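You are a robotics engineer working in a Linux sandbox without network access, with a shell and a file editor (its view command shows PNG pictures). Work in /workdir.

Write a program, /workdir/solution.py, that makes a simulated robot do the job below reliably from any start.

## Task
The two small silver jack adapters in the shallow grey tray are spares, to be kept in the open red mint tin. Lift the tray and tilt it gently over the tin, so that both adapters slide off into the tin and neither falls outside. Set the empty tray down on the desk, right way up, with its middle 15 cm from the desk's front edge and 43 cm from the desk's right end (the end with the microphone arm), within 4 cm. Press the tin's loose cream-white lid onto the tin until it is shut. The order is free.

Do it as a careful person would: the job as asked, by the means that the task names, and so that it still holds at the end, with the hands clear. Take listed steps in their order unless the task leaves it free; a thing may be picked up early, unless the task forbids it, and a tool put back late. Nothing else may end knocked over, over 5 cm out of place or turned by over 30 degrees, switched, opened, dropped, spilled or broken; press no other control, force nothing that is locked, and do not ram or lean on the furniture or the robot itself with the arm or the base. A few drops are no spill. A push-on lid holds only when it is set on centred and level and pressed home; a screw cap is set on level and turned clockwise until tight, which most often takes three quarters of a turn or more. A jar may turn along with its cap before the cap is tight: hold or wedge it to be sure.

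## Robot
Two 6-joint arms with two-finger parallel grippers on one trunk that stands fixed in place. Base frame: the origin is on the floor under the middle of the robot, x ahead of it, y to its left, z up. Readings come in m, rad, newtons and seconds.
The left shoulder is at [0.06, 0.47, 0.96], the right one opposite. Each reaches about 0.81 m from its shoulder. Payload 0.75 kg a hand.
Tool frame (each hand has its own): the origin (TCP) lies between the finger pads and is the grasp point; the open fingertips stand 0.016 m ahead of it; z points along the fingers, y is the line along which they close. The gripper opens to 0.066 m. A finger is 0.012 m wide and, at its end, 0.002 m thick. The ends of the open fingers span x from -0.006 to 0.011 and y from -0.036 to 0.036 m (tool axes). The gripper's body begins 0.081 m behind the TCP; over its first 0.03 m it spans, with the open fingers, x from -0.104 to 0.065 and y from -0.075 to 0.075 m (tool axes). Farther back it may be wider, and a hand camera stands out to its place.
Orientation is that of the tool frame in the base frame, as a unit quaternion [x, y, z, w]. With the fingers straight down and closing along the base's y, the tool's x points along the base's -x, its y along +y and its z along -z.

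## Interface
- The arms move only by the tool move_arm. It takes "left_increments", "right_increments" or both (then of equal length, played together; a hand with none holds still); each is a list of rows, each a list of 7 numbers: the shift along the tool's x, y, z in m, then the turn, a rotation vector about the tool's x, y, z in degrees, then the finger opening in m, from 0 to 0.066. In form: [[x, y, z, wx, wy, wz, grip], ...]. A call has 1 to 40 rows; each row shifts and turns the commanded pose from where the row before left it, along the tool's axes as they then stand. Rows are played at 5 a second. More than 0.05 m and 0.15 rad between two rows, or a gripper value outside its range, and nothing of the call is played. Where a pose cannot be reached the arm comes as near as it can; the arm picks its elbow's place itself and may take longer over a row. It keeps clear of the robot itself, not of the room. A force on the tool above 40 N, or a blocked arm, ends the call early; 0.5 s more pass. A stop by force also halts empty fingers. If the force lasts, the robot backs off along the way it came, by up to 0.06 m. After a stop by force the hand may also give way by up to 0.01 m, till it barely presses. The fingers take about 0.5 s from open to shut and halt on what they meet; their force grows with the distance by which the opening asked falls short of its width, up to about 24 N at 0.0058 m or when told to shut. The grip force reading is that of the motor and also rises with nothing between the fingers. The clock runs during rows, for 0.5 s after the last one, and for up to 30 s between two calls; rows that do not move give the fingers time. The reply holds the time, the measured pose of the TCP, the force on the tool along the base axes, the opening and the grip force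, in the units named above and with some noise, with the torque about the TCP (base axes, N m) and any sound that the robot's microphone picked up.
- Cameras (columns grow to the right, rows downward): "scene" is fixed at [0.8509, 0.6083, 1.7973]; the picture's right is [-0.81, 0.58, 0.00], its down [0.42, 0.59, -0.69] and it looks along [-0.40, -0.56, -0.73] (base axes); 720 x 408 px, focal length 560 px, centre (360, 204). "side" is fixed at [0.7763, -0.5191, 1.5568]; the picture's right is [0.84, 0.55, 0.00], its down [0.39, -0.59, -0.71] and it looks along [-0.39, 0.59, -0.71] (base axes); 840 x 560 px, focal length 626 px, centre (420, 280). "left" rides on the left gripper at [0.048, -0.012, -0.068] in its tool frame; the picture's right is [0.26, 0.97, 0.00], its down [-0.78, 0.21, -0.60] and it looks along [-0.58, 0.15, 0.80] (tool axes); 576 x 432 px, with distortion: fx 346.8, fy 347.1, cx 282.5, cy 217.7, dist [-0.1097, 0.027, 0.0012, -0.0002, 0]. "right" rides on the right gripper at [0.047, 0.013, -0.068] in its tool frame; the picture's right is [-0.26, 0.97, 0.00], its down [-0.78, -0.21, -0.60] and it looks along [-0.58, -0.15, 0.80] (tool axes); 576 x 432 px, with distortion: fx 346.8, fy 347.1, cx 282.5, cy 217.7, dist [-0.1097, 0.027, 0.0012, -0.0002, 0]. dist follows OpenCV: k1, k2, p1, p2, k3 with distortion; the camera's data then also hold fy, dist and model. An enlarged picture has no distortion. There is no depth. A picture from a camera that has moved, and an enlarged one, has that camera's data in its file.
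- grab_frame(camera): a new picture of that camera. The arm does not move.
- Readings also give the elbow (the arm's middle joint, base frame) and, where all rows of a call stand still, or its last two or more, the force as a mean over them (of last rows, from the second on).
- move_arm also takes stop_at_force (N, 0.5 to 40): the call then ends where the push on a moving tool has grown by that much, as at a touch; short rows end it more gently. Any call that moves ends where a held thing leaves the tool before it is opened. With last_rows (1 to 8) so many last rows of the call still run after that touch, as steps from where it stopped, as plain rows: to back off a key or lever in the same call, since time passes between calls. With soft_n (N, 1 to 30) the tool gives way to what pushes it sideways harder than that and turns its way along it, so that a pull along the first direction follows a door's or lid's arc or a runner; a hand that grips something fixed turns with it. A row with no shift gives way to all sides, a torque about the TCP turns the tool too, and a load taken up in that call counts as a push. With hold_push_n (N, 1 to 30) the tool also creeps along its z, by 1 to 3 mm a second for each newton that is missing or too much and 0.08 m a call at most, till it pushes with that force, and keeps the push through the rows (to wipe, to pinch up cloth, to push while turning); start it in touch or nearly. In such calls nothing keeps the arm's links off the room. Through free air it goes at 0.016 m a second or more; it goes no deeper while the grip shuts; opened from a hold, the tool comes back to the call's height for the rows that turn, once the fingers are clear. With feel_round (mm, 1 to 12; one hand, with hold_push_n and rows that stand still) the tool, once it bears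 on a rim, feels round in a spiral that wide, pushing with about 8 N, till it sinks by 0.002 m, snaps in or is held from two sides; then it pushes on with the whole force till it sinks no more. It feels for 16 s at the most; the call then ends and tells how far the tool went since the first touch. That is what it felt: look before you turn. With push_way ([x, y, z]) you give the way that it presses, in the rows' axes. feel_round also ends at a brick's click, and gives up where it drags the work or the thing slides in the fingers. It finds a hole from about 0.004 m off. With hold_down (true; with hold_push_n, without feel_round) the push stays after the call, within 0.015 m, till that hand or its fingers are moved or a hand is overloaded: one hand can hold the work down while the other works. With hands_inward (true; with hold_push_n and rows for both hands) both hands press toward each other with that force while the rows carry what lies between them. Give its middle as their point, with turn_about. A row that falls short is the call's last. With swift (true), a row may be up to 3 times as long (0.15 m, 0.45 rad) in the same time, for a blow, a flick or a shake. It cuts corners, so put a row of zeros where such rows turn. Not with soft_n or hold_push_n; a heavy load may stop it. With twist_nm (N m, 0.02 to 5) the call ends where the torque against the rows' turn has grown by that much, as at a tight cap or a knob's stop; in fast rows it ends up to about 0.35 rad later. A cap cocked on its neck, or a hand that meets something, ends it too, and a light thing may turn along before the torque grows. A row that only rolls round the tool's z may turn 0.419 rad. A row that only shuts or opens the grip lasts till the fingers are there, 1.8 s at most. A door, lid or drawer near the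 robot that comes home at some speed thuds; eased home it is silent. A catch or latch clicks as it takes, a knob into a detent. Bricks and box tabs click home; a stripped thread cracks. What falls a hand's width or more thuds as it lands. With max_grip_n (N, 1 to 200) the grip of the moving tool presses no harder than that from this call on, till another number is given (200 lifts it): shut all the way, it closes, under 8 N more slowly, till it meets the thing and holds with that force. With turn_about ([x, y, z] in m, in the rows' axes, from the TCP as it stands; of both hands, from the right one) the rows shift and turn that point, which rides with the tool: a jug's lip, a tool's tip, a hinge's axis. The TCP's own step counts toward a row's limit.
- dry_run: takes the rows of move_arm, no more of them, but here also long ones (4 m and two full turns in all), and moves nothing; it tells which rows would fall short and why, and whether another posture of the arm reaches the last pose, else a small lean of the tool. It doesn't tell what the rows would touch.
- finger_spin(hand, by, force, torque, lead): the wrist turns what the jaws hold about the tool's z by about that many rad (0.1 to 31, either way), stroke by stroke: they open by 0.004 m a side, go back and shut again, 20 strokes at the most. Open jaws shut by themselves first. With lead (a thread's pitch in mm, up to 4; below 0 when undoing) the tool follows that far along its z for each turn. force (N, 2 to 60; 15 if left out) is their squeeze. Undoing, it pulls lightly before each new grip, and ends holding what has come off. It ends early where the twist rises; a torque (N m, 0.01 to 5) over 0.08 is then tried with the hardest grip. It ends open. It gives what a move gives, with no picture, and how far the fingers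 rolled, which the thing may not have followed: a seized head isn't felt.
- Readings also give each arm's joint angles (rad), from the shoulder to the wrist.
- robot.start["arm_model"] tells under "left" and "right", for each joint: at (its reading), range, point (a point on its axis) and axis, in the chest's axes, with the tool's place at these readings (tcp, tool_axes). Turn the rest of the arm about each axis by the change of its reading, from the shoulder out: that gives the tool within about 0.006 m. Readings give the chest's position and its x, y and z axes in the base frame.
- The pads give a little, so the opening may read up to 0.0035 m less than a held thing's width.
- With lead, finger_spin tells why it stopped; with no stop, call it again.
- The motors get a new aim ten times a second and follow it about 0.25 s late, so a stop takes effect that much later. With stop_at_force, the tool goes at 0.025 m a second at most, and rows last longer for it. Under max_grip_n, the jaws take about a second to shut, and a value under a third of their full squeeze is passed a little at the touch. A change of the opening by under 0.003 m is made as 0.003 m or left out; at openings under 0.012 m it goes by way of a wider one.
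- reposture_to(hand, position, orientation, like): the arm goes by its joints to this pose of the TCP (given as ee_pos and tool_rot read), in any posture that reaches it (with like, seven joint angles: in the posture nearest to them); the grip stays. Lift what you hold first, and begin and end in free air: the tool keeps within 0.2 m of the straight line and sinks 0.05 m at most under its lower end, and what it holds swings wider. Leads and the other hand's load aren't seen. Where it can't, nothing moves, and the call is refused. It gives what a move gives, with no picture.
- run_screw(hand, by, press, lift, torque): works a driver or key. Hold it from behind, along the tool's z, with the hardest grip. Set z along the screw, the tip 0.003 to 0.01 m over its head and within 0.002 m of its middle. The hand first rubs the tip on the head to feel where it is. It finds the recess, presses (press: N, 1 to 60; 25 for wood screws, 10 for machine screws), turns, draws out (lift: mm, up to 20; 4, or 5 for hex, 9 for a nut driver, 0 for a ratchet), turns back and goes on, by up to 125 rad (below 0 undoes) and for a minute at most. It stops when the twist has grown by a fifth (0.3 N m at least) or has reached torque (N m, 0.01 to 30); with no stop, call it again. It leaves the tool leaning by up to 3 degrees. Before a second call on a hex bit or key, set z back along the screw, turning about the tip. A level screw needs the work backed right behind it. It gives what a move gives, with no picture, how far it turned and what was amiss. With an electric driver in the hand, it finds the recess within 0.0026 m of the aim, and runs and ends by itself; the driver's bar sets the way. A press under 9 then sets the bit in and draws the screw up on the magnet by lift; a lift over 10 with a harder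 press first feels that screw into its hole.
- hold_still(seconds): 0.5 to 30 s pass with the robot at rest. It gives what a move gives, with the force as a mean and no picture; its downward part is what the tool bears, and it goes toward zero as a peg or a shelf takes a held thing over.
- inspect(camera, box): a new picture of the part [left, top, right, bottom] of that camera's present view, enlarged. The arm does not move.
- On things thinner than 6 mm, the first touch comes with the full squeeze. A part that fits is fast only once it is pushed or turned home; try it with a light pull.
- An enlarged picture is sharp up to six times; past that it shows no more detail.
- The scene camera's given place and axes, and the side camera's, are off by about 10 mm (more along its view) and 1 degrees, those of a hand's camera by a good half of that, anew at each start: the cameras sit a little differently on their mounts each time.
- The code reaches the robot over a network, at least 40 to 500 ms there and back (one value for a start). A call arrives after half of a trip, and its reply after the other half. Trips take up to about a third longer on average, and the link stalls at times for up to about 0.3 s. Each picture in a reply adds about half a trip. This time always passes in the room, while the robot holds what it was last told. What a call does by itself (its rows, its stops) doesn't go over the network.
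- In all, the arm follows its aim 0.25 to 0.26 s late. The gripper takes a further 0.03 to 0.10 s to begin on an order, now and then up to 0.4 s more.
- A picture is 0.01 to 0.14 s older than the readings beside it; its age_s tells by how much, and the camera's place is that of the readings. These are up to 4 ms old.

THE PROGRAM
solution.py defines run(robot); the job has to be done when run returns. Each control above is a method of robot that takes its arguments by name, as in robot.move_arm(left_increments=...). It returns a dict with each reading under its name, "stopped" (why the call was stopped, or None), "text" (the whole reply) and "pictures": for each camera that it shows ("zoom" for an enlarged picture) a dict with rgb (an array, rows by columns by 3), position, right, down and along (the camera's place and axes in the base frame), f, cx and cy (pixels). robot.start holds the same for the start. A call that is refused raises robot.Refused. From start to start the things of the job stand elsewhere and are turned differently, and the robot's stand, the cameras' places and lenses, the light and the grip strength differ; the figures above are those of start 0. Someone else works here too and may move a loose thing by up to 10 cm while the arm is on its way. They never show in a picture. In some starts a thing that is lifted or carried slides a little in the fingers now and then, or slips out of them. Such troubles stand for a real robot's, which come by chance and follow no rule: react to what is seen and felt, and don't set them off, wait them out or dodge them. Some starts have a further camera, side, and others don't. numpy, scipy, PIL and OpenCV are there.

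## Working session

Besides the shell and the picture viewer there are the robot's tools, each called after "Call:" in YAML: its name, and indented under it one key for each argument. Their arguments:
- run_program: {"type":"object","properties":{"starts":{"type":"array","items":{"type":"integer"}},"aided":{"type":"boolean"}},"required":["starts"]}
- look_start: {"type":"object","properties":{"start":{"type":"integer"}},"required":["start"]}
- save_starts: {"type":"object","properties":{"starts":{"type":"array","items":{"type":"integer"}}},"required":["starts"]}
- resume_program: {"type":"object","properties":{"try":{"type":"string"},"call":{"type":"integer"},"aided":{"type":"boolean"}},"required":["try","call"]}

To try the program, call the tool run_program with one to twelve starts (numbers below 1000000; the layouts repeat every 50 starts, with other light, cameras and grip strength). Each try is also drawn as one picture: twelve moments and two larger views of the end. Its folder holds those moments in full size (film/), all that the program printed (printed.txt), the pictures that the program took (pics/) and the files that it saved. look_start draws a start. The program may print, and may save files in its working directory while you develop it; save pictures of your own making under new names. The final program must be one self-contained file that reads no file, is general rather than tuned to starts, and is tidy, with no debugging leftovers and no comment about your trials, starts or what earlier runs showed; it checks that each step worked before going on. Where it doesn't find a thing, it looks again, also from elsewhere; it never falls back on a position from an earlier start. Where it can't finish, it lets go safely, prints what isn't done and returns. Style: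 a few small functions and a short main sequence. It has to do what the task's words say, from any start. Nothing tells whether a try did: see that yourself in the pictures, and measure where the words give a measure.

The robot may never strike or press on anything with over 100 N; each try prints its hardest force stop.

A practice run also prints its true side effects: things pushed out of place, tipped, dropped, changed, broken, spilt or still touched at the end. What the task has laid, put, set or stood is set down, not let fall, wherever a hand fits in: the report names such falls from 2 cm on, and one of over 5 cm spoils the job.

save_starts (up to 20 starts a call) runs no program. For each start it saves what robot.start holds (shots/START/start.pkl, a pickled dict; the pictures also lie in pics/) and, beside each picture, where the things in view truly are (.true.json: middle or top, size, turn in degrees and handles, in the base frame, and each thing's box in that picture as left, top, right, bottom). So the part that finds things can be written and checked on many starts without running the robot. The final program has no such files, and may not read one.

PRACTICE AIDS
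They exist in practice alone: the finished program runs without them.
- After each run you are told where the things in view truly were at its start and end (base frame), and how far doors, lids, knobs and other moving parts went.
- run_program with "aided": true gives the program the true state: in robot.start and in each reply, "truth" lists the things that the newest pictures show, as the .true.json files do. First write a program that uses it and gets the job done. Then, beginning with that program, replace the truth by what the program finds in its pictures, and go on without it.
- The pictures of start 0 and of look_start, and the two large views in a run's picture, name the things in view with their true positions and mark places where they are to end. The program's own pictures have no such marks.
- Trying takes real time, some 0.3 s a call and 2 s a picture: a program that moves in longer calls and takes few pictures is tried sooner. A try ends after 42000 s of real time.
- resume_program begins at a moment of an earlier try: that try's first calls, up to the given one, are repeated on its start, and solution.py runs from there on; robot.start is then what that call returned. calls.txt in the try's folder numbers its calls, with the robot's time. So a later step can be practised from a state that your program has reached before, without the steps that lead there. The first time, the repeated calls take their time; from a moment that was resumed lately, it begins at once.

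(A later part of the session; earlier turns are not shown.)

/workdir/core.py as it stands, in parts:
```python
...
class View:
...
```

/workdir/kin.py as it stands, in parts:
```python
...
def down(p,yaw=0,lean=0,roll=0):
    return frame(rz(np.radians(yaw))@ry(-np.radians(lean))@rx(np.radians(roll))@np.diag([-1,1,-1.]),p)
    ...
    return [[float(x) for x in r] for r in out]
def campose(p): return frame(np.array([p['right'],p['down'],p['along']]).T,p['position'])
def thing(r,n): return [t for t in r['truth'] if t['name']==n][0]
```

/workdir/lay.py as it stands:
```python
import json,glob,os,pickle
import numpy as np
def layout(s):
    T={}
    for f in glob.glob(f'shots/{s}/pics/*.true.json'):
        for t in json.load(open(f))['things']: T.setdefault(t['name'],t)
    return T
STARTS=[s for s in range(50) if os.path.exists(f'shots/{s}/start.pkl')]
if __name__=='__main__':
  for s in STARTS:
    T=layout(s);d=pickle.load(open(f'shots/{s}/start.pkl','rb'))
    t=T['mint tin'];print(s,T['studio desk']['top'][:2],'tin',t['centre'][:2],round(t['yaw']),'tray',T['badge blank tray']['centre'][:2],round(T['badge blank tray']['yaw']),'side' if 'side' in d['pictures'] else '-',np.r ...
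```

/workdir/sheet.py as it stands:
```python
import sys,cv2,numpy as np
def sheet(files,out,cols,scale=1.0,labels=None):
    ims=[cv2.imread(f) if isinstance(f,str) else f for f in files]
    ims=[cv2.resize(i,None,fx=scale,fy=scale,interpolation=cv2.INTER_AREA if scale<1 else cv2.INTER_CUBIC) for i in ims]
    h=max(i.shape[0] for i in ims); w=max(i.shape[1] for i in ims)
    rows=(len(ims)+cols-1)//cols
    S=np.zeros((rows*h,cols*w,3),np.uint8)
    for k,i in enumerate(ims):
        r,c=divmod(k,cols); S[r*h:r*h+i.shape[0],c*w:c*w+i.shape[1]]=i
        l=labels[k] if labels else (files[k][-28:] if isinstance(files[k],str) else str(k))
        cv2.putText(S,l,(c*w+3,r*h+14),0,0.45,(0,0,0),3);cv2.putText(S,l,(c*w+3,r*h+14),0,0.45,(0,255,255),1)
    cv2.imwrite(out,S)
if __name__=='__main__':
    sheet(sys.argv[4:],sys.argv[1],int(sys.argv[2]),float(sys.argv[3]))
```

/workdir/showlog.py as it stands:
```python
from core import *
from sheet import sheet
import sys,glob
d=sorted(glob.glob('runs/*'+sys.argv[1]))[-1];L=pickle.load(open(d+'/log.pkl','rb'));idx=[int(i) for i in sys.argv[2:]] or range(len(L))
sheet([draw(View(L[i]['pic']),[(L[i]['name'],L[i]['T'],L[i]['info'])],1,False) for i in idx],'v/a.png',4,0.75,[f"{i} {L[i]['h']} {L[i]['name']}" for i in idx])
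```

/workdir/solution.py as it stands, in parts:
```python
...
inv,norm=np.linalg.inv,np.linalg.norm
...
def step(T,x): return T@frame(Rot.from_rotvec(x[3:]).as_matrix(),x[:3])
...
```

```bash
cd /workdir; head -c 6500 runs/009_start39/printed.txt | cut -c1-200; python3 showlog.py 009_start39 0 2 4 6 8 10 12 14
```

```text
calib left 0.9166666666666666 [-7.7268  1.0293 -5.8435 -0.5627 -2.2373 11.3432]
calib right 1.0 [-0.6867  5.4048 -6.5031 -2.5989  1.3022 -4.0891]
look right tray sup 0.75 rms 0.28 mm [ 400.4 -118.6  800.2] deg [-3.4 -1.6 94. ]
look right tin sup 0.74 rms 0.43 mm [382.4  45.1 801.5] deg [-3.7  0.8 89.5]
 settle 3 [-0.5 -0.2  2. ] [-0.1 -0.   0.1]
 settle 9 [ 0.4 -0.5  1.7] [ 0.2  0.1 -0.1]
[-4.1 -0.9 -0.6]
width 0.0022 [7.6 4.3 0. ]
    [('tray', [0.4, -0.131, 0.809], -89.0, 2), (' tin', [0.392, 0.032, 0.835], 87.0, 0), ('pter', [0.398, -0.147, 0.81], -89.0, 28), ('pter', [0.411, -0.122, 0.809], -89.0, 32)]
    [('tray', [0.395, -0.136, 0.851], -88.0, 4), (' tin', [0.392, 0.032, 0.835], 87.0, 0), ('pter', [0.394, -0.152, 0.852], -88.0, 26), ('pter', [0.406, -0.126, 0.851], -89.0, 34)]
look left tin sup 0.73 rms 0.33 mm [390.   27.3 790.5] deg [ 0.  -0.7 84.7]
th 15 mm [-14.6   8.1 -22.6] deg [1.7 1.6 0.8]
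    [('tray', [0.449, 0.02, 0.916], -93.0, 13), (' tin', [0.392, 0.032, 0.835], 87.0, 0), ('pter', [0.446, 0.004, 0.916], -92.0, 43), ('pter', [0.46, 0.029, 0.919], -93.0, 17)]
th 30 mm [-15.7  14.4 -19.2] deg [1.8 1.3 1.3]
    [('tray', [0.44, 0.012, 0.903], -93.0, 26), (' tin', [0.392, 0.032, 0.835], 87.0, 0), ('pter', [0.401, 0.0, 0.886], -93.0, 74), ('pter', [0.409, 0.027, 0.888], -75.0, 10)]
th 45 mm [-14.   16.1 -12.9] deg [1.5 1.2 1.3]
    [('tray', [0.439, 0.011, 0.909], -93.0, 41), (' tin', [0.392, 0.032, 0.835], 87.0, 0), ('pter', [0.405, -0.001, 0.882], -93.0, 89), ('pter', [0.413, 0.026, 0.886], -78.0, 16)]
look left tin sup 0.74 rms 0.43 mm [390.1  27.3 790.5] deg [-0.2 -0.1 85.2]
look left tray sup 0.44 rms 0.36 mm [431.7  22.8 908.3] deg [-40.7  -1.6  86.3]
  rel mm [ -0.9 -41.8 117.8] deg [-40.7  -1.6   1.1] lip err [  1.2589 -14.2936   9.2519]
th 60 mm [-12.5   4.7 -17.4] deg [1.1 0.8 1.5]
    [('tray', [0.452, 0.011, 0.921], -94.0, 58), (' tin', [0.392, 0.032, 0.835], 87.0, 0), ('pter', [0.427, 0.0, 0.886], -93.0, 106), ('pter', [0.434, 0.027, 0.893], -83.0, 30)]
look left tin sup 0.85 rms 0.40 mm [389.4  28.1 791.6] deg [ 0.4 -0.8 85.3]
look left tray sup 0.36 rms 0.37 mm [438.4  26.5 930.6] deg [-57.5  -1.1  84.8]
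  rel mm [  2.5 -48.9 139. ] deg [-57.5  -1.1  -0.5] lip err [-3.4274  0.5394 -7.3067]
th 70 mm [-16.6  11.6 -17.3] deg [1.3 0.  1.8]
    [('tray', [0.447, 0.008, 0.917], -92.0, 69), (' tin', [0.392, 0.032, 0.835], 87.0, 0), ('pter', [0.43, -0.003, 0.878], -92.0, 118), ('pter', [0.435, 0.024, 0.886], -85.0, 41)]
look left tin sup 0.81 rms 0.38 mm [389.9  27.1 790.3] deg [ 1.1 -0.4 85. ]
look left tray sup 0.39 rms 0.43 mm [419.5  24.7 927.9] deg [-73.6   1.7  82.4]
  rel mm [  0.2 -29.7 137.5] deg [-73.6   1.7  -2.7] lip err [-0.1791 -8.1519 -5.8224]
th 70 mm [-18.3   8.1 -20.8] deg [0.9 0.1 1.4]
    [('tray', [0.452, 0.007, 0.92], -93.0, 69), (' tin', [0.392, 0.032, 0.835], 87.0, 0), ('pter', [0.435, -0.004, 0.88], -92.0, 119), ('pter', [0.439, 0.023, 0.888], -85.0, 41)]
look left tin sup 0.81 rms 0.42 mm [389.6  27.  790.7] deg [ 1.  -0.4 85.1]
look left tray sup 0.39 rms 0.37 mm [433.5  20.5 934.8] deg [-71.   -1.4  84.8]
  rel mm [ -2.8 -44.3 144.1] deg [-71.   -1.4  -0.3] lip err [  1.7104   4.5479 -13.6437]
th 80 mm [-13.5  10.3 -18.7] deg [ 0.3 -0.4 -0.2]
    [('tray', [0.444, 0.012, 0.917], -92.0, 80), (' tin', [0.392, 0.032, 0.835], 87.0, 0), ('pter', [0.434, 0.002, 0.875], -91.0, 140), ('pter', [0.437, 0.029, 0.884], -88.0, 49)]
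look left tin sup 0.87 rms 0.42 mm [389.9  26.6 790.1] deg [ 0.8 -0.3 84.9]
look left tray sup 0.38 rms 0.34 mm [426.   23.9 932.6] deg [-82.4  -2.5  84.9]
  rel mm [  0.6 -36.2 142.6] deg [-82.4  -2.5  -0. ] lip err [ -2.5995   5.0552 -16.498 ]
th 90 mm [-16.4  28.4 -12.4] deg [ 0.2 -0.2 -0.4]
    [('tray', [0.431, 0.01, 0.903], -91.0, 91), (' tin', [0.392, 0.032, 0.835], 87.0, 0), ('pter', [0.429, -0.001, 0.86], -90.0, 150), ('pter', [0.43, 0.027, 0.869], -90.0, 59)]
look left tin sup 0.81 rms 0.48 mm [389.6  27.1 790.9] deg [ 0.1  0.1 84.9]
look left tray sup 0.32 rms 0.59 mm [418.2  24.6 917.2] deg [-92.   -0.7  83.9]
  rel mm [  0.1 -28.7 126.2] deg [-92.   -0.7  -1. ] lip err [-0.8896  5.3953  0.2499]
th 95 mm [-16.2  29.4  -9.7] deg [ 0.3 -0.2 -0.5]
    [('tray', [0.426, 0.01, 0.904], -90.0, 95), (' tin', [0.39, 0.032, 0.835], 88.0, 0), ('pter', [0.428, -0.001, 0.861], -91.0, 155), ('pter', [0.464, 0.069, 0.804], -70.0, 29)]
look left tin sup 0.77 rms 0.48 mm [387.6  27.  790.1] deg [ 0.2 -0.1 85.1]
look left tray sup 0.35 rms 0.42 mm [421.3  23.2 911.6] deg [-94.3  -4.5  87.6]
  rel mm [ -0.9 -33.9 121.5] deg [-94.3  -4.5   2.6] lip err [-2.3757 12.3732  5.2637]
th 100 mm [-15.8  30.6  -7.2] deg [ 0.2 -0.1 -0.6]
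    [('tray', [0.422, 0.01, 0.904], -90.0, 100), (' tin', [0.39, 0.032, 0.835], 88.0, 0), ('pter', [0.427, -0.001, 0.861], -90.0, 160), ('pter', [0.464, 0.069, 0.804], -70.0, 30)]
look left tin sup 0.81 rms 0.43 mm [387.3  27.3 790.7] deg [ 0.4 -0.3 85.7]
look left tray sup 0.39 rms 0.53 mm [409.7  27.6 918.5] deg [-99.6  -3.2  85.4]
  rel mm [  2.  -22.2 127.8] deg [-99.6  -3.2  -0.2] lip err [-4.6965  5.3904 -0.2339]
th 105 mm [-16.9  33.1  -3.9] deg [ 0.2 -0.2 -0.3]
    [('tray', [0.417, 0.009, 0.902], -90.0, 105), (' tin', [0.39, 0.032, 0.835], 88.0, 0), ('pter', [0.426, -0.003, 0.859], -90.0, 165), ('pter', [0.464, 0.069, 0.804], -70.0, 30)]
look left tin sup 0.88 rms 0.52 mm [387.9  26.5 789.2] deg [ 0.5 -0.5 85.2]
look left tray sup 0.38 rms 0.39 mm [408.3  26.1 916.2] deg [-103.4   -3.3   87.2]
  rel mm [  1.3 -20.4 127. ] deg [-103.4   -3.3    2. ] lip err [-4.0992  6.6813  0.7877]
th 110 mm [-18.   35.9   1.2] deg [ 0.5 -0.3  0. ]
    [('tray', [0.411, 0.008, 0.898], -90.0, 110), (' tin', [0.388, 0.032, 0.835], 85.0, 0), ('pter', [0.42, 0.019, 0.804], -104.0, 90), ('pter', [0.464, 0.069, 0.804], -70.0, 30)]
look left tin sup 0.86 rms 0.50 mm [385.9  26.1 789.1] deg [ 0.6 -0.4 82.8]
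look left tray sup 0.26 rms 0.37 mm [407.3  21.7 910.3] deg [-107.     1.8   81.4]
  rel mm [ -1.7 -21.8 121.3] deg [-107.     1.8   -1.4] lip err [ 3.2943 11.2455  6.5879]
th 115 mm [-18.5  35.1   3.9] deg [ 0.2 -0.4  0. ]
    [('tray', [0.406, 0.007, 0.898], -89.0, 115), (' tin', [0.388, 0.032, 0.835], 85.0, 0), ('pter', [0.42, 0.019, 0.804], -104.0, 90), ('pter', [0.464, 0.069, 0.804], -70.0, 30)]
look left tin sup 0.77 rms 0.44 mm [386.   26.2 788.9] deg [ 0.3 -0.2 83.1]
look left tray sup 0.42 rms 0.47 mm [384.2  48.1 933. ] deg [-115.    -2.9   88.3]
  rel mm [ 21.5   4.4 144.1] deg [-115.    -2.9    5.2]
```

View /workdir/v/a.png

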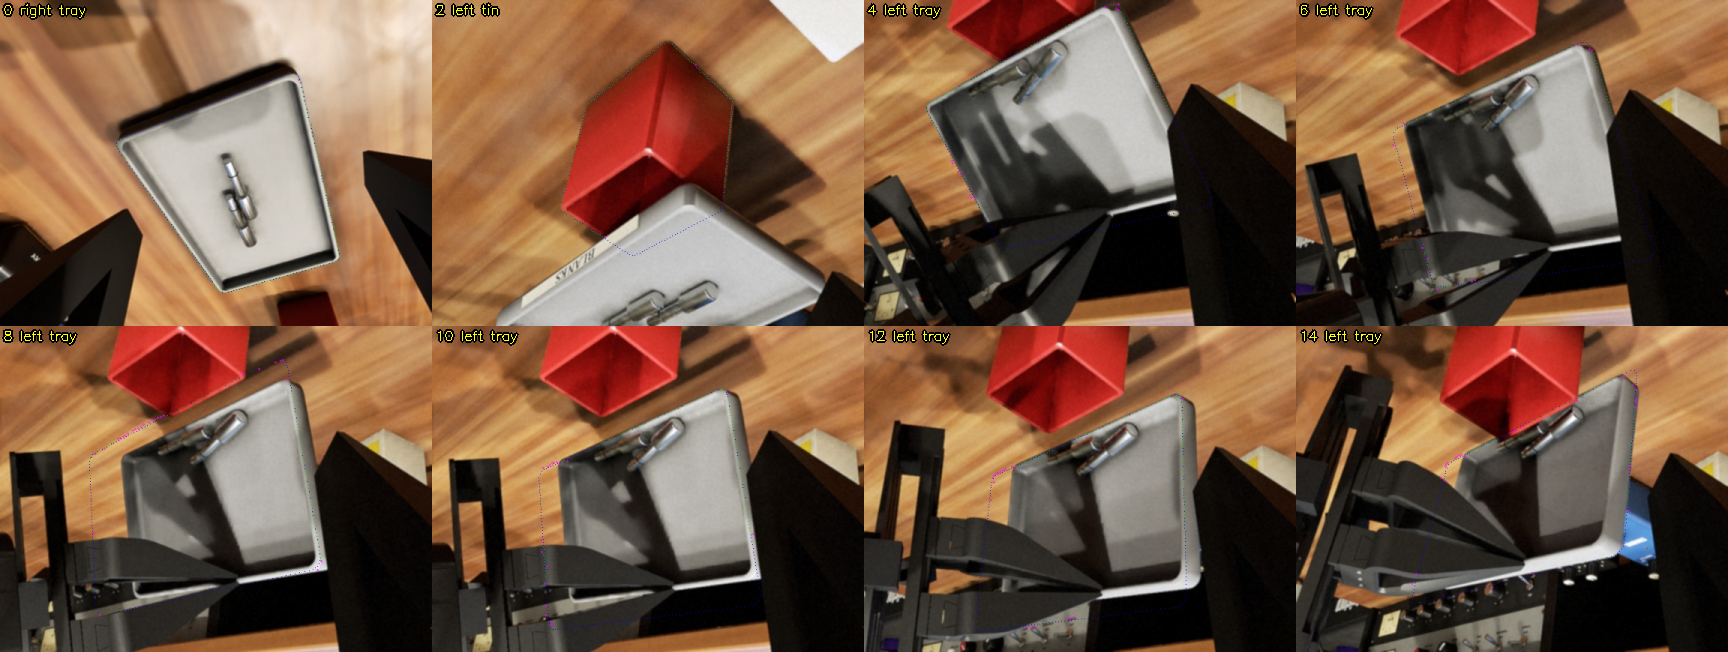

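```bash
cd /workdir; ls runs/009_start39/pics | grep png | tr '\n' ' '; P=runs/009_start39/pics; f=$(ls $P/*right.png | tail -1); z=$(ls $P/*zoom.png | sed -n 3p); z2=$(ls $P/*zoom.png | tail -2); python3 sheet.py v/a.png 2 0.9 $f $z $z2
```

```text
000_left.png 000_right.png 000_scene.png 000_side.png 005_left.png 007_right.png 008_zoom.png 009_zoom.png 028_side.png 030_side.png 031_right.png 032_side.png 033_zoom.png 037_zoom.png 039_side.png 042_side.png 044_side.png 045_zoom.png 046_zoom.png 048_side.png 049_zoom.png 050_zoom.png 053_side.png 054_zoom.png 055_zoom.png 057_side.png 058_zoom.png 059_zoom.png 061_side.png 062_zoom.png 063_zoom.png 066_side.png 067_zoom.png 068_zoom.png 070_side.png 071_zoom.png 072_zoom.png 074_side.png 075_zoom.png 076_zoom.png 079_side.png 080_zoom.png 081_zoom.png 083_side.png 084_zoom.png 085_zoom.png 087_side.png 088_zoom.png 089_zoom.png 092_side.png 093_zoom.png 094_zoom.png 095_side.png 096_zoom.png 097_scene.png 098_zoom.png 
```

View /workdir/v/a.png

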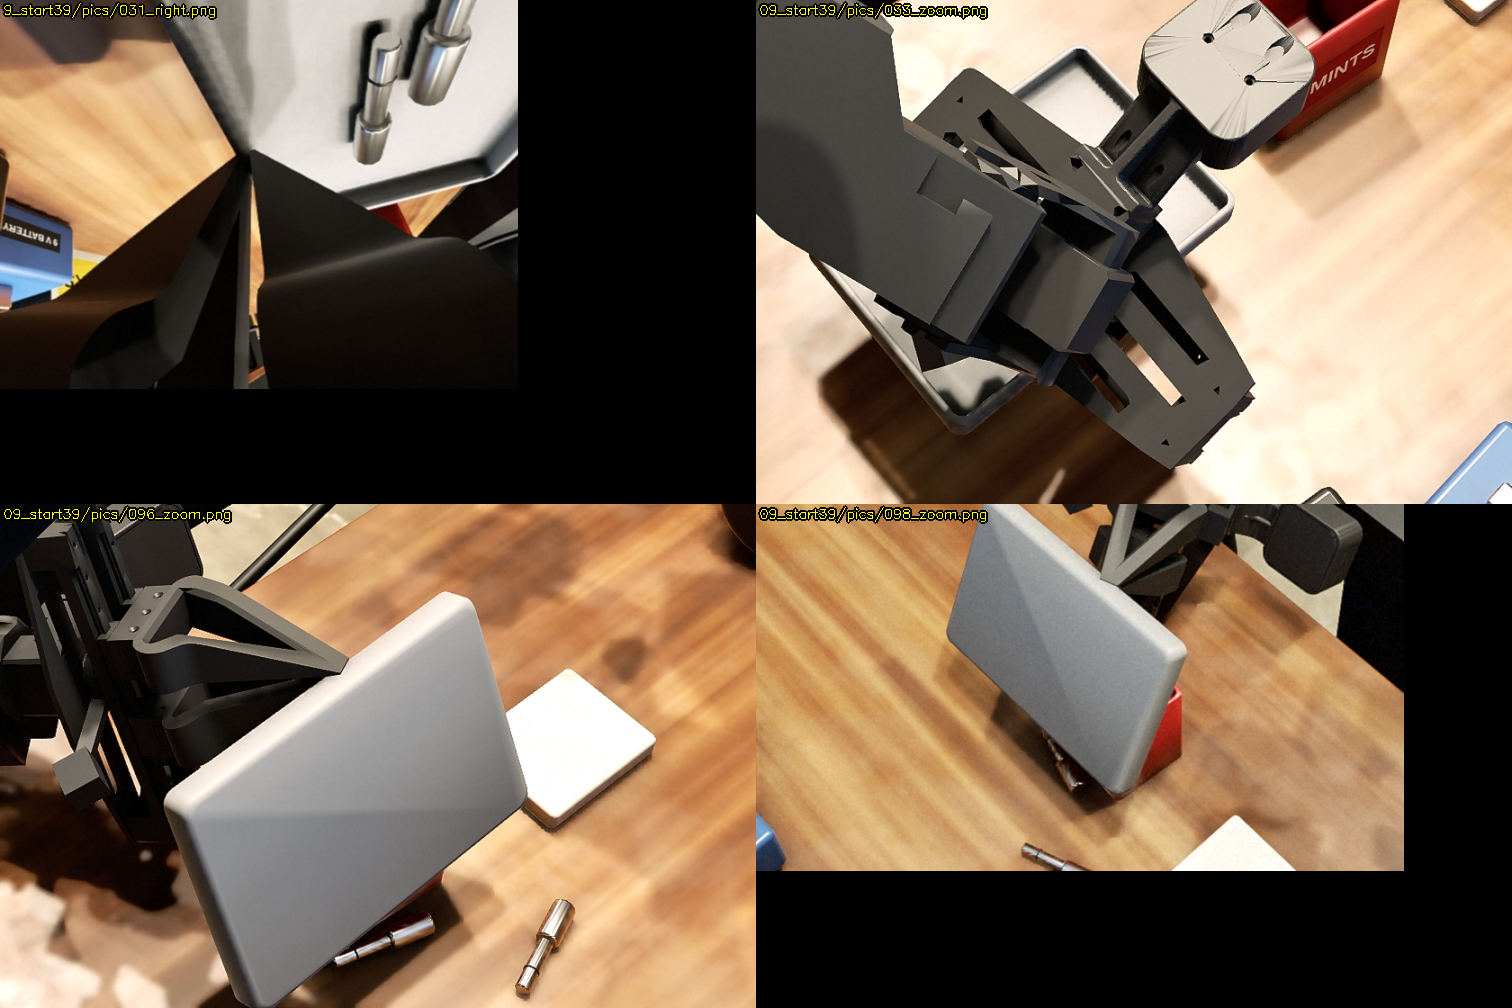

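```bash
cd /workdir; cat > t7.py <<'E'
from core import *
from sheet import sheet
import vis
L=pickle.load(open('runs/009_start39/log.pkl','rb'))
ims=[]
def grey(c): R,G,B=np.moveaxis(c,-1,0);return (np.minimum(B,R)+1)/(np.maximum(B,R)+15)
for i in(0,4,10,14):
    v=View(L[i]['pic']);ims+= [cv2.cvtColor(np.clip(f*255,0,255).astype(np.uint8),cv2.COLOR_GRAY2BGR) for f in (grey(v.rgb),)]
for i in(0,4,10,14): ims.append(np.ascontiguousarray(L[i]['pic']['rgb'][:,:,::-1]))
sheet(ims,'v/a.png',4,0.8)
E
python3 t7.py
```

```text
(no output)
```

View /workdir/v/a.png

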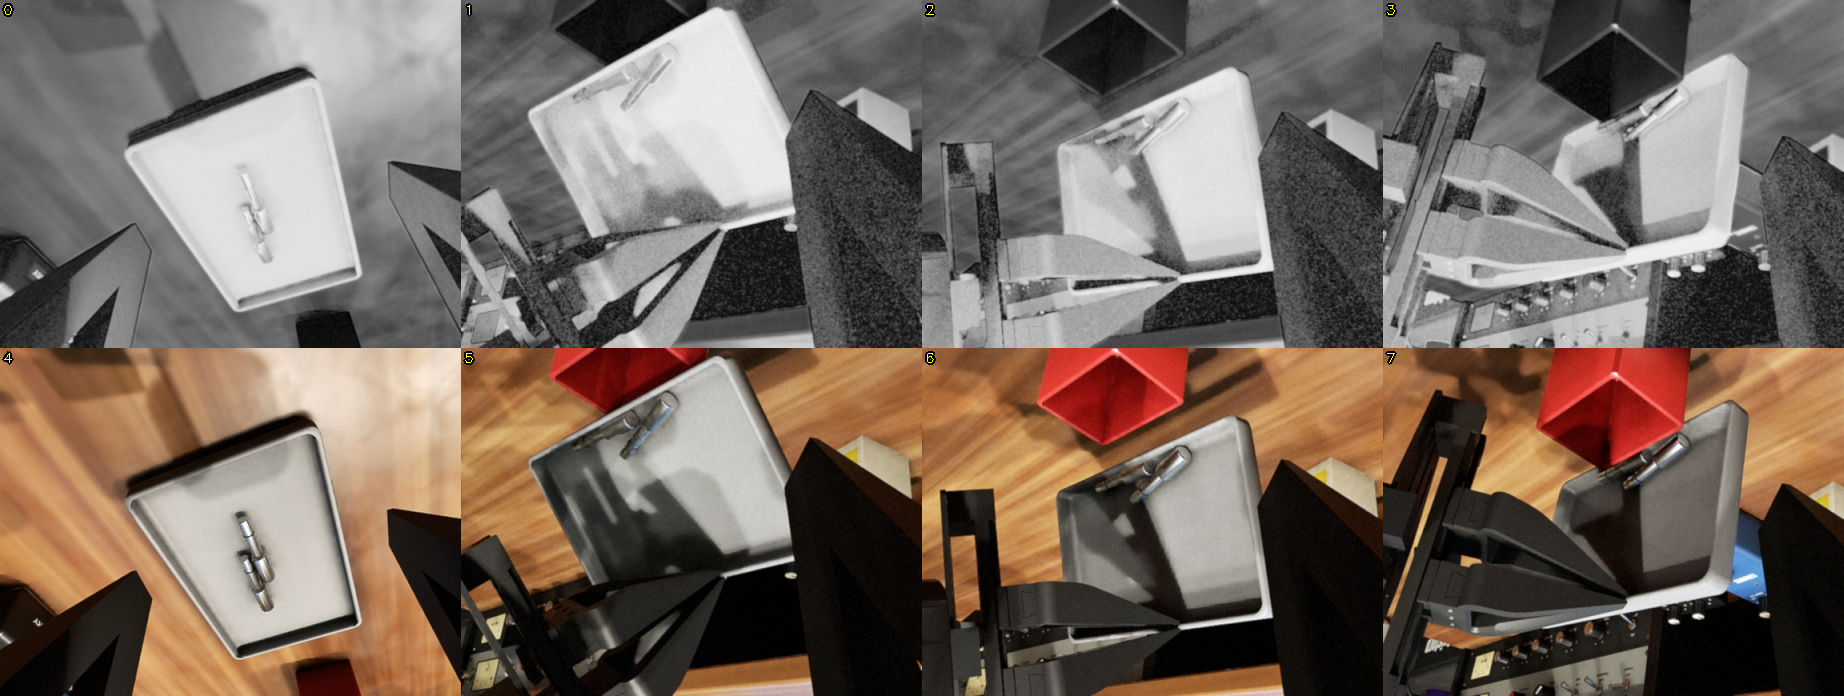

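```bash
cd /workdir; python3 -c "
import pickle,numpy as np
np.set_printoptions(precision=2,suppress=True,linewidth=200)
for s in(1,5):
    a=np.array(pickle.load(open(f'runs/005_start{s}/d.pkl','rb')));print(a[:,1:][::1 if s==1 else 2])
from lay import *
Q=np.array([[np.delete(pickle.load(open(f'shots/{s}/start.pkl','rb'))[h+'_joint angles'],2) for h in('left','right')] for s in STARTS]);print(Q.min(0),Q.max(0))
for s in STARTS:
    T=layout(s)
    for n in T:
        if 'pick' in n: print(s,T[n]);
    if s>3: break
"
```

```text
[[ 0.    0.21  0.29 -0.1   0.1   0.32 -0.09]
 [ 0.    0.21  0.27 -0.16  0.1   0.36 -0.1 ]
 [ 0.3   0.2   0.26 -0.02  0.42  0.36  0.27]
 [ 0.6   0.36  0.29  0.39  0.86  0.37  0.34]
 [ 0.9   0.69  0.35  0.71  0.82  0.88  0.55]
 [ 1.2   0.97  0.28  0.76  1.6   1.13  0.84]
 [ 1.5   1.28  0.35  1.31  1.71  1.23  1.03]
 [ 1.8   1.55  0.31  1.48  2.09  1.68  1.65]
 [ 1.5   1.54  0.3   1.21  1.93  1.96  1.65]
 [ 1.2   1.16  0.37  1.28  1.63  1.2   0.93]
 [ 0.9   0.95  0.35  0.84  1.19  1.23  0.82]
 [ 0.6   0.62  0.29  0.58  0.94  1.18  0.54]
 [ 0.3   0.32  0.23  0.39  0.75  0.81  0.3 ]
 [ 0.    0.01  0.39  0.01  0.56  0.51 -0.2 ]
 [-0.3  -0.17  0.04 -0.31  0.13  0.24 -0.24]
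 [-0.6  -0.5  -0.17 -0.42 -0.13 -0.11 -0.36]
 [-0.9  -0.8  -0.4  -0.68 -0.33 -0.37 -1.16]
 [-1.2  -1.13 -0.76 -1.02 -0.67 -0.74 -1.26]
 [-1.5  -1.41 -1.13 -1.5  -0.84 -0.97 -1.36]
 [-1.8  -1.7  -1.27 -1.48 -1.25 -1.57 -1.83]
 [-1.8  -1.75 -1.23 -1.41 -1.15 -1.72 -2.01]
 [-1.8  -1.76 -1.27 -1.49 -1.15 -1.67 -2.02]
 [-1.8  -1.76 -1.3  -1.54 -1.15 -1.65 -2.03]
 [-1.5  -1.72 -1.32 -1.57 -1.15 -1.64 -1.99]
 [-1.2  -1.34 -1.34 -1.46 -1.2  -1.36 -1.37]
 [-0.9  -1.19 -1.29 -0.89 -0.79 -1.31 -1.08]
 [-0.6  -0.89 -1.23 -0.68 -0.26 -0.97 -1.06]
 [-0.3  -0.59 -1.32 -0.34 -0.09 -0.73 -0.68]
 [ 0.   -0.17 -1.33 -0.3  -0.04  0.1  -0.45]]
[[ 0.    0.01  0.67  0.7   0.42 -0.31 -0.2 ]
 [ 0.3   0.01  0.67  0.64  0.62  0.08 -0.05]
 [ 0.9   0.73  0.69  0.67  0.85  0.7   0.57]
 [ 1.5   1.35  0.76  1.32  1.47  1.02  1.27]
 [ 1.5   1.49  0.73  1.39  2.04  1.51  1.24]
 [ 0.9   0.86  0.75  1.35  1.7   1.08  0.71]
 [ 0.3   0.3   0.64  0.27  0.98  0.91  0.19]
 [-0.3  -0.11  0.26  0.04  0.18 -0.13 -0.28]
 [-0.9  -0.81 -0.46 -0.67 -0.36 -0.42 -0.7 ]
 [-1.5  -1.38 -0.97 -1.08 -0.82 -1.08 -1.54]
 [-1.8  -1.69 -1.31 -1.48 -1.19 -1.86 -1.69]
 [-1.8  -1.7  -1.32 -1.58 -1.19 -1.77 -1.72]
 [-1.2  -1.37 -1.27 -1.21 -0.95 -1.66 -1.56]
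 [-0.6  -0.84 -1.3  -0.79 -0.36 -0.81 -0.65]
 [ 0.   -0.32 -1.28 -0.25  0.32 -0.51 -0.31]]
[[-0.   -0.05  0.54 -0.    1.78 -0.  ]
 [ 0.86  0.07  0.73 -0.    1.82  0.86]] [[1.07 0.55 1.42 0.   2.07 1.07]
 [1.06 0.44 1.26 0.   1.99 1.06]]
2 {'name': 'pick box lid', 'centre': [0.62, -0.035, 0.849], 'size': [0.063, 0.048, 0.004], 'yaw': -78.0, 'tilt': 0, 'foot_top_z': [0.847, 0.851]}
4 {'name': 'pick box lid', 'centre': [0.62, -0.035, 0.849], 'size': [0.063, 0.048, 0.004], 'yaw': -78.0, 'tilt': 0, 'foot_top_z': [0.847, 0.851]}
```

```bash
mkdir -p /workdir/src; cd /workdir; cat > src/a_geometry.py <<'E'
"""Pour two jack adapters from a tray into a tin, set the tray down and shut the tin.

Poses are 4 x 4 matrices in the base frame, lengths are in metres and angles in degrees.
A thing's frame lies in the middle of its underside, with x along its length.
"""
from collections import namedtuple
from itertools import product

import cv2
import numpy as np
from numpy.linalg import inv, norm
from scipy.ndimage import gaussian_filter1d
from scipy.spatial.transform import Rotation


class Trouble(Exception):
    """A step did not work."""


# ---------------------------------------------------------------- poses

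def frame(rotation=np.eye(3), position=(0, 0, 0)):
    T = np.eye(4)
    T[:3, :3], T[:3, 3] = rotation, position
    return T


def shift(x=0.0, y=0.0, z=0.0):
    return frame(position=(x, y, z))


def turn(axis, degrees):
    i, j = {'x': (1, 2), 'y': (2, 0), 'z': (0, 1)}[axis]
    c, s, T = np.cos(np.radians(degrees)), np.sin(np.radians(degrees)), np.eye(4)
    T[i, i], T[i, j], T[j, i], T[j, j] = c, -s, s, c
    return T


def twist(vector):
    """The pose of a shift and a rotation vector (rad), given as six numbers."""
    return frame(Rotation.from_rotvec(vector[3:]).as_matrix(), vector[:3])


def apply(T, points):
    return np.asarray(points) @ T[:3, :3].T + T[:3, 3]


def rotation_vector(T):
    return Rotation.from_matrix(T[:3, :3]).as_rotvec()


def heading(T):
    return np.degrees(np.arctan2(T[1, 0], T[0, 0]))


def tilt(T):
    return np.degrees(np.arccos(min(T[2, 2], 1)))


def level(T):
    return shift(*T[:3, 3]) @ turn('z', heading(T))


def apart(A, B):
    return norm((A - B)[:2, 3])


def facing(T, like):
    """T or T turned by half a turn, whichever heads more like the other pose."""
    return T if T[:2, 0] @ like[:2, 0] >= 0 else T @ turn('z', 180)


def hand(x, y, z, yaw=0, lean=0):
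    """A tool pose with the fingers down, their tips leaning toward the heading yaw."""
    return shift(x, y, z) @ turn('z', yaw) @ turn('y', 180 - lean)


def between(A, B, stride):
    """Poses from A (left out) to B, at most a stride apart; a radian counts as 0.22 m."""
    way, swing = (B - A)[:3, 3], rotation_vector(inv(A) @ B)
    count = int(max(norm(way), 0.22 * norm(swing)) / stride) + 1
    return [shift(*way * t) @ A @ twist(np.r_[0, 0, 0, swing * t])
            for t in np.arange(1, count + 1) / count]


E
cat > src/b_vision.py <<'E'
# ---------------------------------------------------------------- seeing

def redness(r, g, b):
    return (r - 1.6 * g + 0.6 * np.minimum(b, g)) / (r + 25)


def greyness(r, g, b):
    return (np.minimum(r, b) + 1) / (np.maximum(r, b) + 15)


def whiteness(r, g, b):
    return b / 255


def darkness(r, g, b):
    return -np.log(r + 40)


def ring(length, width, radius, z):
    """The corner points of a level rectangle with rounded corners."""
    angles = np.radians([a + 90 * k for k in range(4) for a in (0, 30, 60, 90)])
    corners = np.repeat([[1, 1], [-1, 1], [-1, -1], [1, -1]], 4, 0)
    middles = corners * [length / 2 - radius, width / 2 - radius]
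    return np.c_[middles + radius * np.c_[np.cos(angles), np.sin(angles)], np.full(16, z)]


# A shape stands out by its colour along the silhouette of each of its hulls.
Shape = namedtuple('Shape', 'name length width height colour hulls')
TIN = Shape('tin', 0.065, 0.05, 0.07, redness,
            [np.r_[ring(0.065, 0.05, 0.003, 0), ring(0.065, 0.05, 0.003, 0.07)]])
LID = Shape('lid', 0.068, 0.053, 0.012, whiteness, [ring(0.068, 0.053, 0.003, 0.012)])
TRAY = Shape('tray', 0.15, 0.1, 0.014, greyness,
             [ring(0.15, 0.1, 0.005, 0.014),
              np.r_[ring(0.15, 0.1, 0.005, 0.014), ring(0.15, 0.1, 0.005, 0)]])


class Picture:
    """A camera's picture with its lens and its pose."""

    def __init__(self, data):
        self.rgb = cv2.GaussianBlur(data['rgb'].astype(np.float32), (0, 0), 0.7)
        axes = np.array([data['right'], data['down'], data['along']]).T
        self.pose = frame(Rotation.from_matrix(axes).as_matrix(), data['position'])
        self.focal = np.array([data['f'], data.get('fy', data['f'])])
        self.centre = np.array([data['cx'], data['cy']]) - 0.5
        self.distortion = data.get('dist', np.zeros(5))

    def colour(self, measure):
        return measure(*cv2.split(self.rgb)).astype(np.float32)

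    def project(self, points):
        x, y, z = np.moveaxis(apply(inv(self.pose), points), -1, 0)
        x, y = np.clip([x, y] / np.maximum(z, 1e-6), -1.5, 1.5)
        k1, k2, p1, p2, _ = self.distortion
        r = x * x + y * y
        gain = 1 + k1 * r + k2 * r * r + 2 * (p1 * y + p2 * x)
        return np.stack([x * gain + p2 * r, y * gain + p1 * r], -1) * self.focal + self.centre

    def scale(self, T):
        """Pixels per metre at a pose."""
        return self.focal[0] / max((inv(self.pose) @ T)[2, 3], 0.05)


def sample(image, pixels):
    """The image's values at a grid of pixels; NaN outside the image."""
    return cv2.remap(image, pixels.astype(np.float32), None, cv2.INTER_LINEAR,
                     borderValue=(np.nan,) * 3)


def overhead(picture, measure, plane, xs, ys):
    """A colour measure as seen from above on a plane, with a row for each x."""
    grid = np.stack([*np.meshgrid(xs, ys, indexing='ij'), np.zeros((len(xs), len(ys)))], -1)
    return sample(picture.colour(measure), picture.project(apply(plane, grid)))


def silhouette(picture, shape, T):
    """The edges that bound a shape in the picture, as pairs of points in its own frame."""
    edges = []
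    for hull in shape.hulls:
        pixels = picture.project(apply(T, hull)).astype(np.float32)
        order = cv2.convexHull(pixels, returnPoints=False).ravel()
        edges += zip(hull[order], hull[np.roll(order, -1)])
    return edges


def trace(picture, edges, T, spacing):
    """Points along the edges and the outward normal of each in the picture."""
    points, ways = [], []
    for a, b in edges:
        count = round(norm(b - a) / spacing)
        points += [a + (b - a) * (k + 0.5) / count for k in range(count)]
        ways += [b - a] * count
    points, ways = np.array(points), np.array(ways)
    way = picture.project(apply(T, points + 0.01 * ways)) - picture.project(apply(T, points))
    return points, way[:, ::-1] * [1, -1] / (norm(way, axis=1, keepdims=True) + 1e-9)


def search(picture, image, edges, T, span, spacing):
    """The contrast across the edges and the pose, for the best shift within the span."""
    steps, depths = np.linspace(-span, span, 15), np.linspace(-0.016, 0.016, 5)
    shifts = np.array(list(product(steps, steps, depths))) @ picture.pose[:3, :3].T
    points, normals = trace(picture, edges, T, spacing)
    pixels = picture.project(apply(T, points) + shifts[:, None])
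    normals = normals * max(0.12 * span * picture.scale(T), 2)
    contrast = sample(image, pixels - normals) - sample(image, pixels + normals)
    scores = np.clip(np.nan_to_num(contrast), -0.25, 0.25).mean(1)
    return scores.max(), shift(*shifts[scores.argmax()]) @ T


def nearest_edges(image, pixels, normals, reach):
    """Where the image falls most steeply along each normal, and how far to trust that."""
    steps = np.arange(-reach - 3, reach + 3.1, 0.5)
    profiles = sample(image, pixels[:, None] + steps[:, None] * normals[:, None])
    slopes = np.nan_to_num(-2 * gaussian_filter1d(profiles, 1.5, order=1, mode='nearest'))
    k = 6 + np.argmax(slopes[:, 6:-6] * (1 - 0.4 * (steps[6:-6] / reach) ** 2), 1)
    a, b, c = (slopes[np.arange(len(k)), k + i] for i in (-1, 0, 1))
    offsets = steps[k] + np.clip(0.25 * (a - c) / np.minimum(a - 2 * b + c, -1e-9), -0.5, 0.5)
    return pixels + offsets[:, None] * normals, (b > 0.015) * np.clip(b / 0.05, 0, 1)


def refine(picture, image, edges_at, T, spacing, leeway):
    """Fit a pose to the image's edges. Returns it and the share of edge points that agree."""
    prior, x = np.diag(np.array(leeway) ** -2.0), np.zeros(6)
    for reach in (12, 8, 5, 3, 3):
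        points, normals = trace(picture, edges_at(T @ twist(x)), T @ twist(x), spacing)
        pixels = picture.project(apply(T @ twist(x), points))
        found, trust = nearest_edges(image, pixels, normals, reach)

        def misfit(x):
            return ((picture.project(apply(T @ twist(x), points)) - found) * normals).sum(1)

        for _ in range(4):
            r = misfit(x)
            J = np.array([(misfit(x + 1e-5 * e) - r) / 1e-5 for e in np.eye(6)])
            weighted = J * trust / (1 + (4 * r / reach) ** 2) ** 2 / (reach / 2) ** 2
            x = x - np.linalg.solve(weighted @ J.T + prior, weighted @ r + prior @ x)
    return T @ twist(x), np.mean((np.abs(misfit(x)) < 1.5) & (trust > 0))


def fit(picture, shape, guess, span=0.02, turns=(0,), sway=0.08):
    """The pose of a shape near a guess, and the share of its outline that is seen there."""
    image, spacing = picture.colour(shape.colour), shape.length / 12
    starts = [guess @ turn('z', angle) for angle in turns]
    starts = [search(picture, image, silhouette(picture, shape, T), T, span, spacing) for T in starts]
    fits = [refine(picture, image, lambda T: silhouette(picture, shape, T), T, spacing / 4,
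                   (0.03, 0.03, 0.03, sway, sway, sway))
            for _, T in sorted(starts, key=lambda start: -start[0])[:2]]
    return max(fits, key=lambda result: result[1])


def spot(picture, shape, near, radius):
    """The likeliest pose of a shape that lies in the plane of near, within a radius of it."""
    cell, steps = 0.003, np.arange(-radius - 0.1, radius + 0.1, 0.003)
    plane = shift(*near[:3, 3]) @ shift(z=shape.height * (0.5 if shape is TIN else 1))
    image = overhead(picture, shape.colour, plane, steps, steps)
    unseen = np.isnan(image) | (np.hypot(steps[:, None], steps) > radius)
    image = np.nan_to_num(image, nan=np.nanmedian(np.r_[image.ravel(), 0]))
    grid, best = np.mgrid[-36:37, -36:37] * cell, (-np.inf, near)
    for angle in range(0, 180, 10):
        x, y = np.tensordot(turn('z', -angle)[:2, :2], grid, 1)
        u, v = np.abs(x) - shape.length / 2, np.abs(y) - shape.width / 2
        inside, rim = np.maximum(u, v) < 0, np.maximum(u, v) < 0.015
        masks = [inside] + [rim & ~inside & side & half for side, half in
                            ((u > v, x > 0), (u > v, x < 0), (v > u, y > 0), (v > u, y < 0))]
        middle, *sides = (cv2.filter2D(image, -1, mask / mask.sum()) for mask in masks)
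        score = np.where(unseen, -np.inf, 2 * middle - np.mean(sides, 0) - np.max(sides, 0))
        i, j = np.unravel_index(score.argmax(), score.shape)
        if score[i, j] > best[0]:
            best = score[i, j], shift(*near[:3, 3]) @ shift(steps[i], steps[j]) @ turn('z', angle)
    return facing(best[1], near)


def finger_edges(opening):
    """The edges of both fingers' ends that a hand's camera sees, in the tool frame."""
    corners = np.array([[10.7, 9.3, -1.1], [6.2, 1.9, 18.9], [6.2, -0.1, 18.9],
                        [-3.4, -0.1, 18.9], [-10.8, 1.9, -1.1]]) / 1000 + [0, opening / 2, 0]
    edges = [(corners[i + 1], corners[i]) for i in (0, 2, 3)]
    return edges + [(b * [1, -1, 1], a * [1, -1, 1]) for a, b in edges]


E
cat > src/c_arm.py <<'E'
# ---------------------------------------------------------------- moving

OPEN = 0.066
SIGN = {'left': -1, 'right': 1}
JOINT_STIFFNESS = np.array([43, 265, 227, 10, 37, 10])  # N m / rad


def shoulder(side):
    return np.array([0.06, -0.47 * SIGN[side], 0.96])


def tool_pose(side, q):
    return (shift(*shoulder(side)) @ turn('z', q[0]) @ turn('y', q[1]) @ shift(0.0596, 0, 0.3)
            @ turn('y', q[2]) @ shift(z=0.3) @ turn('z', q[3]) @ turn('y', q[4])
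            @ turn('z', q[5]) @ shift(z=0.2))


def joint_angles(side, T):
    """The joint angles of a tool pose, with the elbow up and the wrist bent down."""
    wrist = apply(T, (0, 0, -0.2)) - shoulder(side)
    upper, offset = np.hypot(0.0596, 0.3), np.arctan2(0.0596, 0.3)
    bend = np.arccos(np.clip((wrist @ wrist - upper ** 2 - 0.09) / (0.6 * upper), -1, 1))
    lift = (np.arctan2(norm(wrist[:2]), wrist[2]) - offset
            - np.arctan2(0.3 * np.sin(bend), upper + 0.3 * np.cos(bend)))
    arm = np.degrees([np.arctan2(wrist[1], wrist[0]), lift, bend + offset])
    M = (turn('z', arm[0]) @ turn('y', arm[1] + arm[2])).T @ T
    return np.r_[arm, np.degrees([np.arctan2(M[1, 2], M[0, 2]), np.arccos(np.clip(M[2, 2], -1, 1)),
                                  np.arctan2(M[2, 1], -M[2, 0])])]


def reachable(side, *poses):
    """Whether the arm follows the straight way through the poses well within its range."""
    way = [poses[0]] + [T for A, B in zip(poses, poses[1:]) for T in between(A, B, 0.04)]
    q = np.array([joint_angles(side, T) for T in way])
    return (np.all((q > [-160, -95, 37, -160, 14, -160]) & (q < [160, 66, 170, 160, 120, 160]))
            and np.all(np.abs(np.diff(q, axis=0)) < 60))


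class Arm:
    """One arm with its gripper and its camera."""

    def __init__(self, robot, side):
        self.robot, self.side, self.reading = robot, side, robot.start
        self.command, self.opening = self.pose, OPEN
        self.lens = Picture(robot.start['pictures'][side])
        self.mount = self.given_mount = inv(self.pose) @ self.lens.pose

    @property
    def pose(self):
        return frame(Rotation.from_quat(self.reading[self.side + '_tool_rot']).as_matrix(),
                     self.reading[self.side + '_ee_pos'])

    @property
    def width(self):
        return self.reading[self.side + '_width']

    def move(self, *poses, speed=0.12, rest=1):
        """Command the tool through the poses in straight lines, then rest for some rows."""
        rows = []
        for goal in poses:
            for T in between(self.command, goal, speed / 5):
                step, self.command = inv(self.command) @ T, T
                rows.append([*step[:3, 3], *np.degrees(rotation_vector(step)), self.opening])
        rows = np.array(rows + [[0] * 6 + [self.opening]] * rest).tolist()
        for k in range(0, len(rows), 40):
            self.reading = self.robot.move_arm(**{self.side + '_increments': rows[k:k + 40]})
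            if self.reading['stopped']:
                self.command = self.pose
                raise Trouble(f'the {self.side} arm stopped: {self.reading["stopped"]}')

    def nudge(self, goal, speed=0.06):
        """Move by what lies between the read pose and the goal, so that the sag carries over."""
        rotation = (goal @ inv(self.pose) @ self.command)[:3, :3]
        self.move(frame(rotation, (self.command + goal - self.pose)[:3, 3]), speed=speed, rest=0)

    def settle(self, goal, within=0.0015, height=0.003):
        for _ in range(8):
            if (apart(goal, self.pose) < within and abs((goal - self.pose)[2, 3]) < height
                    and norm(rotation_vector(inv(self.pose) @ goal)) < 0.02):
                break
            self.nudge(goal)

    def set_fingers(self, opening):
        self.opening = opening
        self.move(rest=4)

    def look(self, shape=None, at=None, margin=0.02):
        """A picture from the hand's camera: all of its view, or enlarged on a shape at a pose."""
        if shape is None:
            data = self.robot.grab_frame(camera=self.side)['pictures'][self.side]
        else:
            self.lens.pose = self.pose @ self.mount
            pixels, size = self.lens.project(apply(at, shape.hulls[-1])), self.lens.rgb.shape[1::-1]
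            half = (np.ptp(pixels, axis=0) / 2 + margin * self.lens.scale(at)) / size
            half = np.multiply(size, np.clip(half.max(), 0.09, 0.5))
            middle = np.clip((pixels.min(0) + pixels.max(0)) / 2, half, size - half)
            box = [int(x) for x in (*(middle - half), *(middle + half))]
            data = self.robot.inspect(camera=self.side, box=box)['pictures']['zoom']
        picture = Picture(data)
        picture.pose = picture.pose @ inv(self.given_mount) @ self.mount
        return picture

    def calibrate(self):
        """Find how the camera truly sits on the hand, from the open fingers in its picture."""
        picture, edges = self.look(), finger_edges(self.width)
        image = picture.colour(darkness)
        _, tool = search(picture, image, edges, self.pose, 0.014, 0.002)
        tool, seen = refine(picture, image, lambda T: edges, tool, 0.001,
                            (0.005, 0.005, 0.008, 0.006, 0.006, 0.008))
        if seen > 0.7:
            self.mount = inv(tool) @ picture.pose
        return seen

    def viewpoint(self, grasp, point, distance):
        """The pose, turned like the grasp, from which the camera sees a point above the fingers."""
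        camera = grasp @ self.mount
        return shift(*(point - apply(camera, np.array([0, -0.12, 1]) * distance))) @ grasp


E
cat > src/dev.py <<'E'


# ---- dev
import pickle
np.set_printoptions(precision=4,suppress=True,linewidth=200)
LOG=[];TRUTH={}
def show(T): return 'mm %s deg %s'%((T[:3,3]*1000).round(1),Rotation.from_matrix(T[:3,:3]).as_euler('xyz',degrees=True).round(1))
NAMES={'tin':'mint tin','lid':'mint tin lid','tray':'badge blank tray'}
def true(n,truth=None):
    t=[t for t in (truth or TRUTH['all'].values()) if t['name']==NAMES.get(n,n)][0]
    return shift(*(np.array(t['centre'])-[0,0,t['size'][2]/2]))@turn('z',t['yaw'])
class Spy:
    def __init__(s,robot):
        s.robot=robot;s.start=robot.start;s.Refused=robot.Refused;TRUTH['all']={};s.note(robot.start);s.n=0
    def note(s,r):
        for t in r.get('truth') or []: TRUTH['all'][t['name']]=t
        if r.get('truth'): TRUTH['last']=r['truth']
        for k,p in (r.get('pictures') or {}).items(): TRUTH['pic']=p
        TRUTH['time']=r.get('time_s')
    def __getattr__(s,k):
        f=getattr(s.robot,k)
        def g(**a):
            r=f(**a);s.note(r);s.n+=1;TRUTH['call']=s.n;return r
        return g
def keep(tag,picture,**k): LOG.append(dict(tag=tag,pic=TRUTH['pic'],pose=picture.pose,truth=dict(TRUTH['all']),last=TRUTH.get('last'),**k))
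def dump(): pickle.dump(LOG,open('log.pkl','wb'))
def tr(robot,names=('mint tin','mint tin lid'),cam='scene'):
    t=robot.grab_frame(camera=cam)['truth']
    print('TRUTH',[(x['name'][-4:],x['centre'],x['yaw'],x['tilt']) for x in t if x['name'] in names]);return t
E
cat > src/exp5.py <<'E'
def run(robot):
    robot=Spy(robot);L,R=Arm(robot,'left'),Arm(robot,'right')
    def cal(a):
        q=a.calibrate();print('cal',a.side,round(q,2),show(inv(a.given_mount)@a.mount))
    R.move(hand(0.19,-0.2,1.1,-22,5));L.move(hand(0.25,0.22,1.06,-15,0));cal(R);cal(L)
    tin,lid,tray=true('tin'),true('lid'),facing(true('tray'),turn('z',90))
    for a,things in((R,((TRAY,tray),)),(L,((LID,lid),(TIN,tin)))):
        keep('wide '+a.side,a.look())
        for s,T in things: keep('far '+s.name,a.look(s,T,0.035))
    R.move(hand(0.24,-0.28,0.95,30,15),R.viewpoint(tray@hand(0,0,0,0,30),tray[:3,3],0.2));cal(R);keep('near tray',R.look(TRAY,tray,0.03));R.move(hand(0.22,-0.3,0.97,30,15))
    L.move(L.viewpoint(hand(0,0,0,-90,20),lid[:3,3],0.18));cal(L);keep('near lid',L.look(LID,lid,0.03))
    L.move(hand(0.35,0.15,1.0,-50,20),L.viewpoint(hand(0,0,0,-35,35),tin[:3,3]+[0,0,.04],0.19));keep('near tin',L.look(TIN,tin,0.03))
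    dump()
E
cat > mk.sh <<'E'
#!/bin/bash
cd /workdir; cat src/[a-z]_*.py > lib.py
if [ -n "$1" ]; then cat lib.py src/dev.py src/$1.py > solution.py; else cp lib.py solution.py; fi
cat lib.py src/dev.py > libdev.py
python3 -c "import solution"
E
chmod +x mk.sh; ./mk.sh exp5; python3 -c "
from libdev import *
import kin
T=hand(.4,-.1,.9,50,25);print(abs(T-kin.down([.4,-.1,.9],50,25)).max())
for s in SIGN: q=joint_angles(s,T);print(q,abs(tool_pose(s,q)-T).max(),reachable(s,T))
print(reachable('right',hand(0.26,-0.12,1.13),hand(0.19,-0.2,1.1,-22,5)),joint_angles('right',hand(0.19,-0.2,1.1,-22,5)))
"
```

```text
5.551115123125783e-17
[ -65.7698   68.8813   11.2365   23.8388  109.6671 -109.5847] 0.0904574530287617 False
[46.898  19.0526 99.3824  2.1974 36.6173 -4.5759] 1.1102230246251565e-16 True
True [ 67.6247 -11.0665  94.6787  -5.0306  96.3307  89.0671]
```

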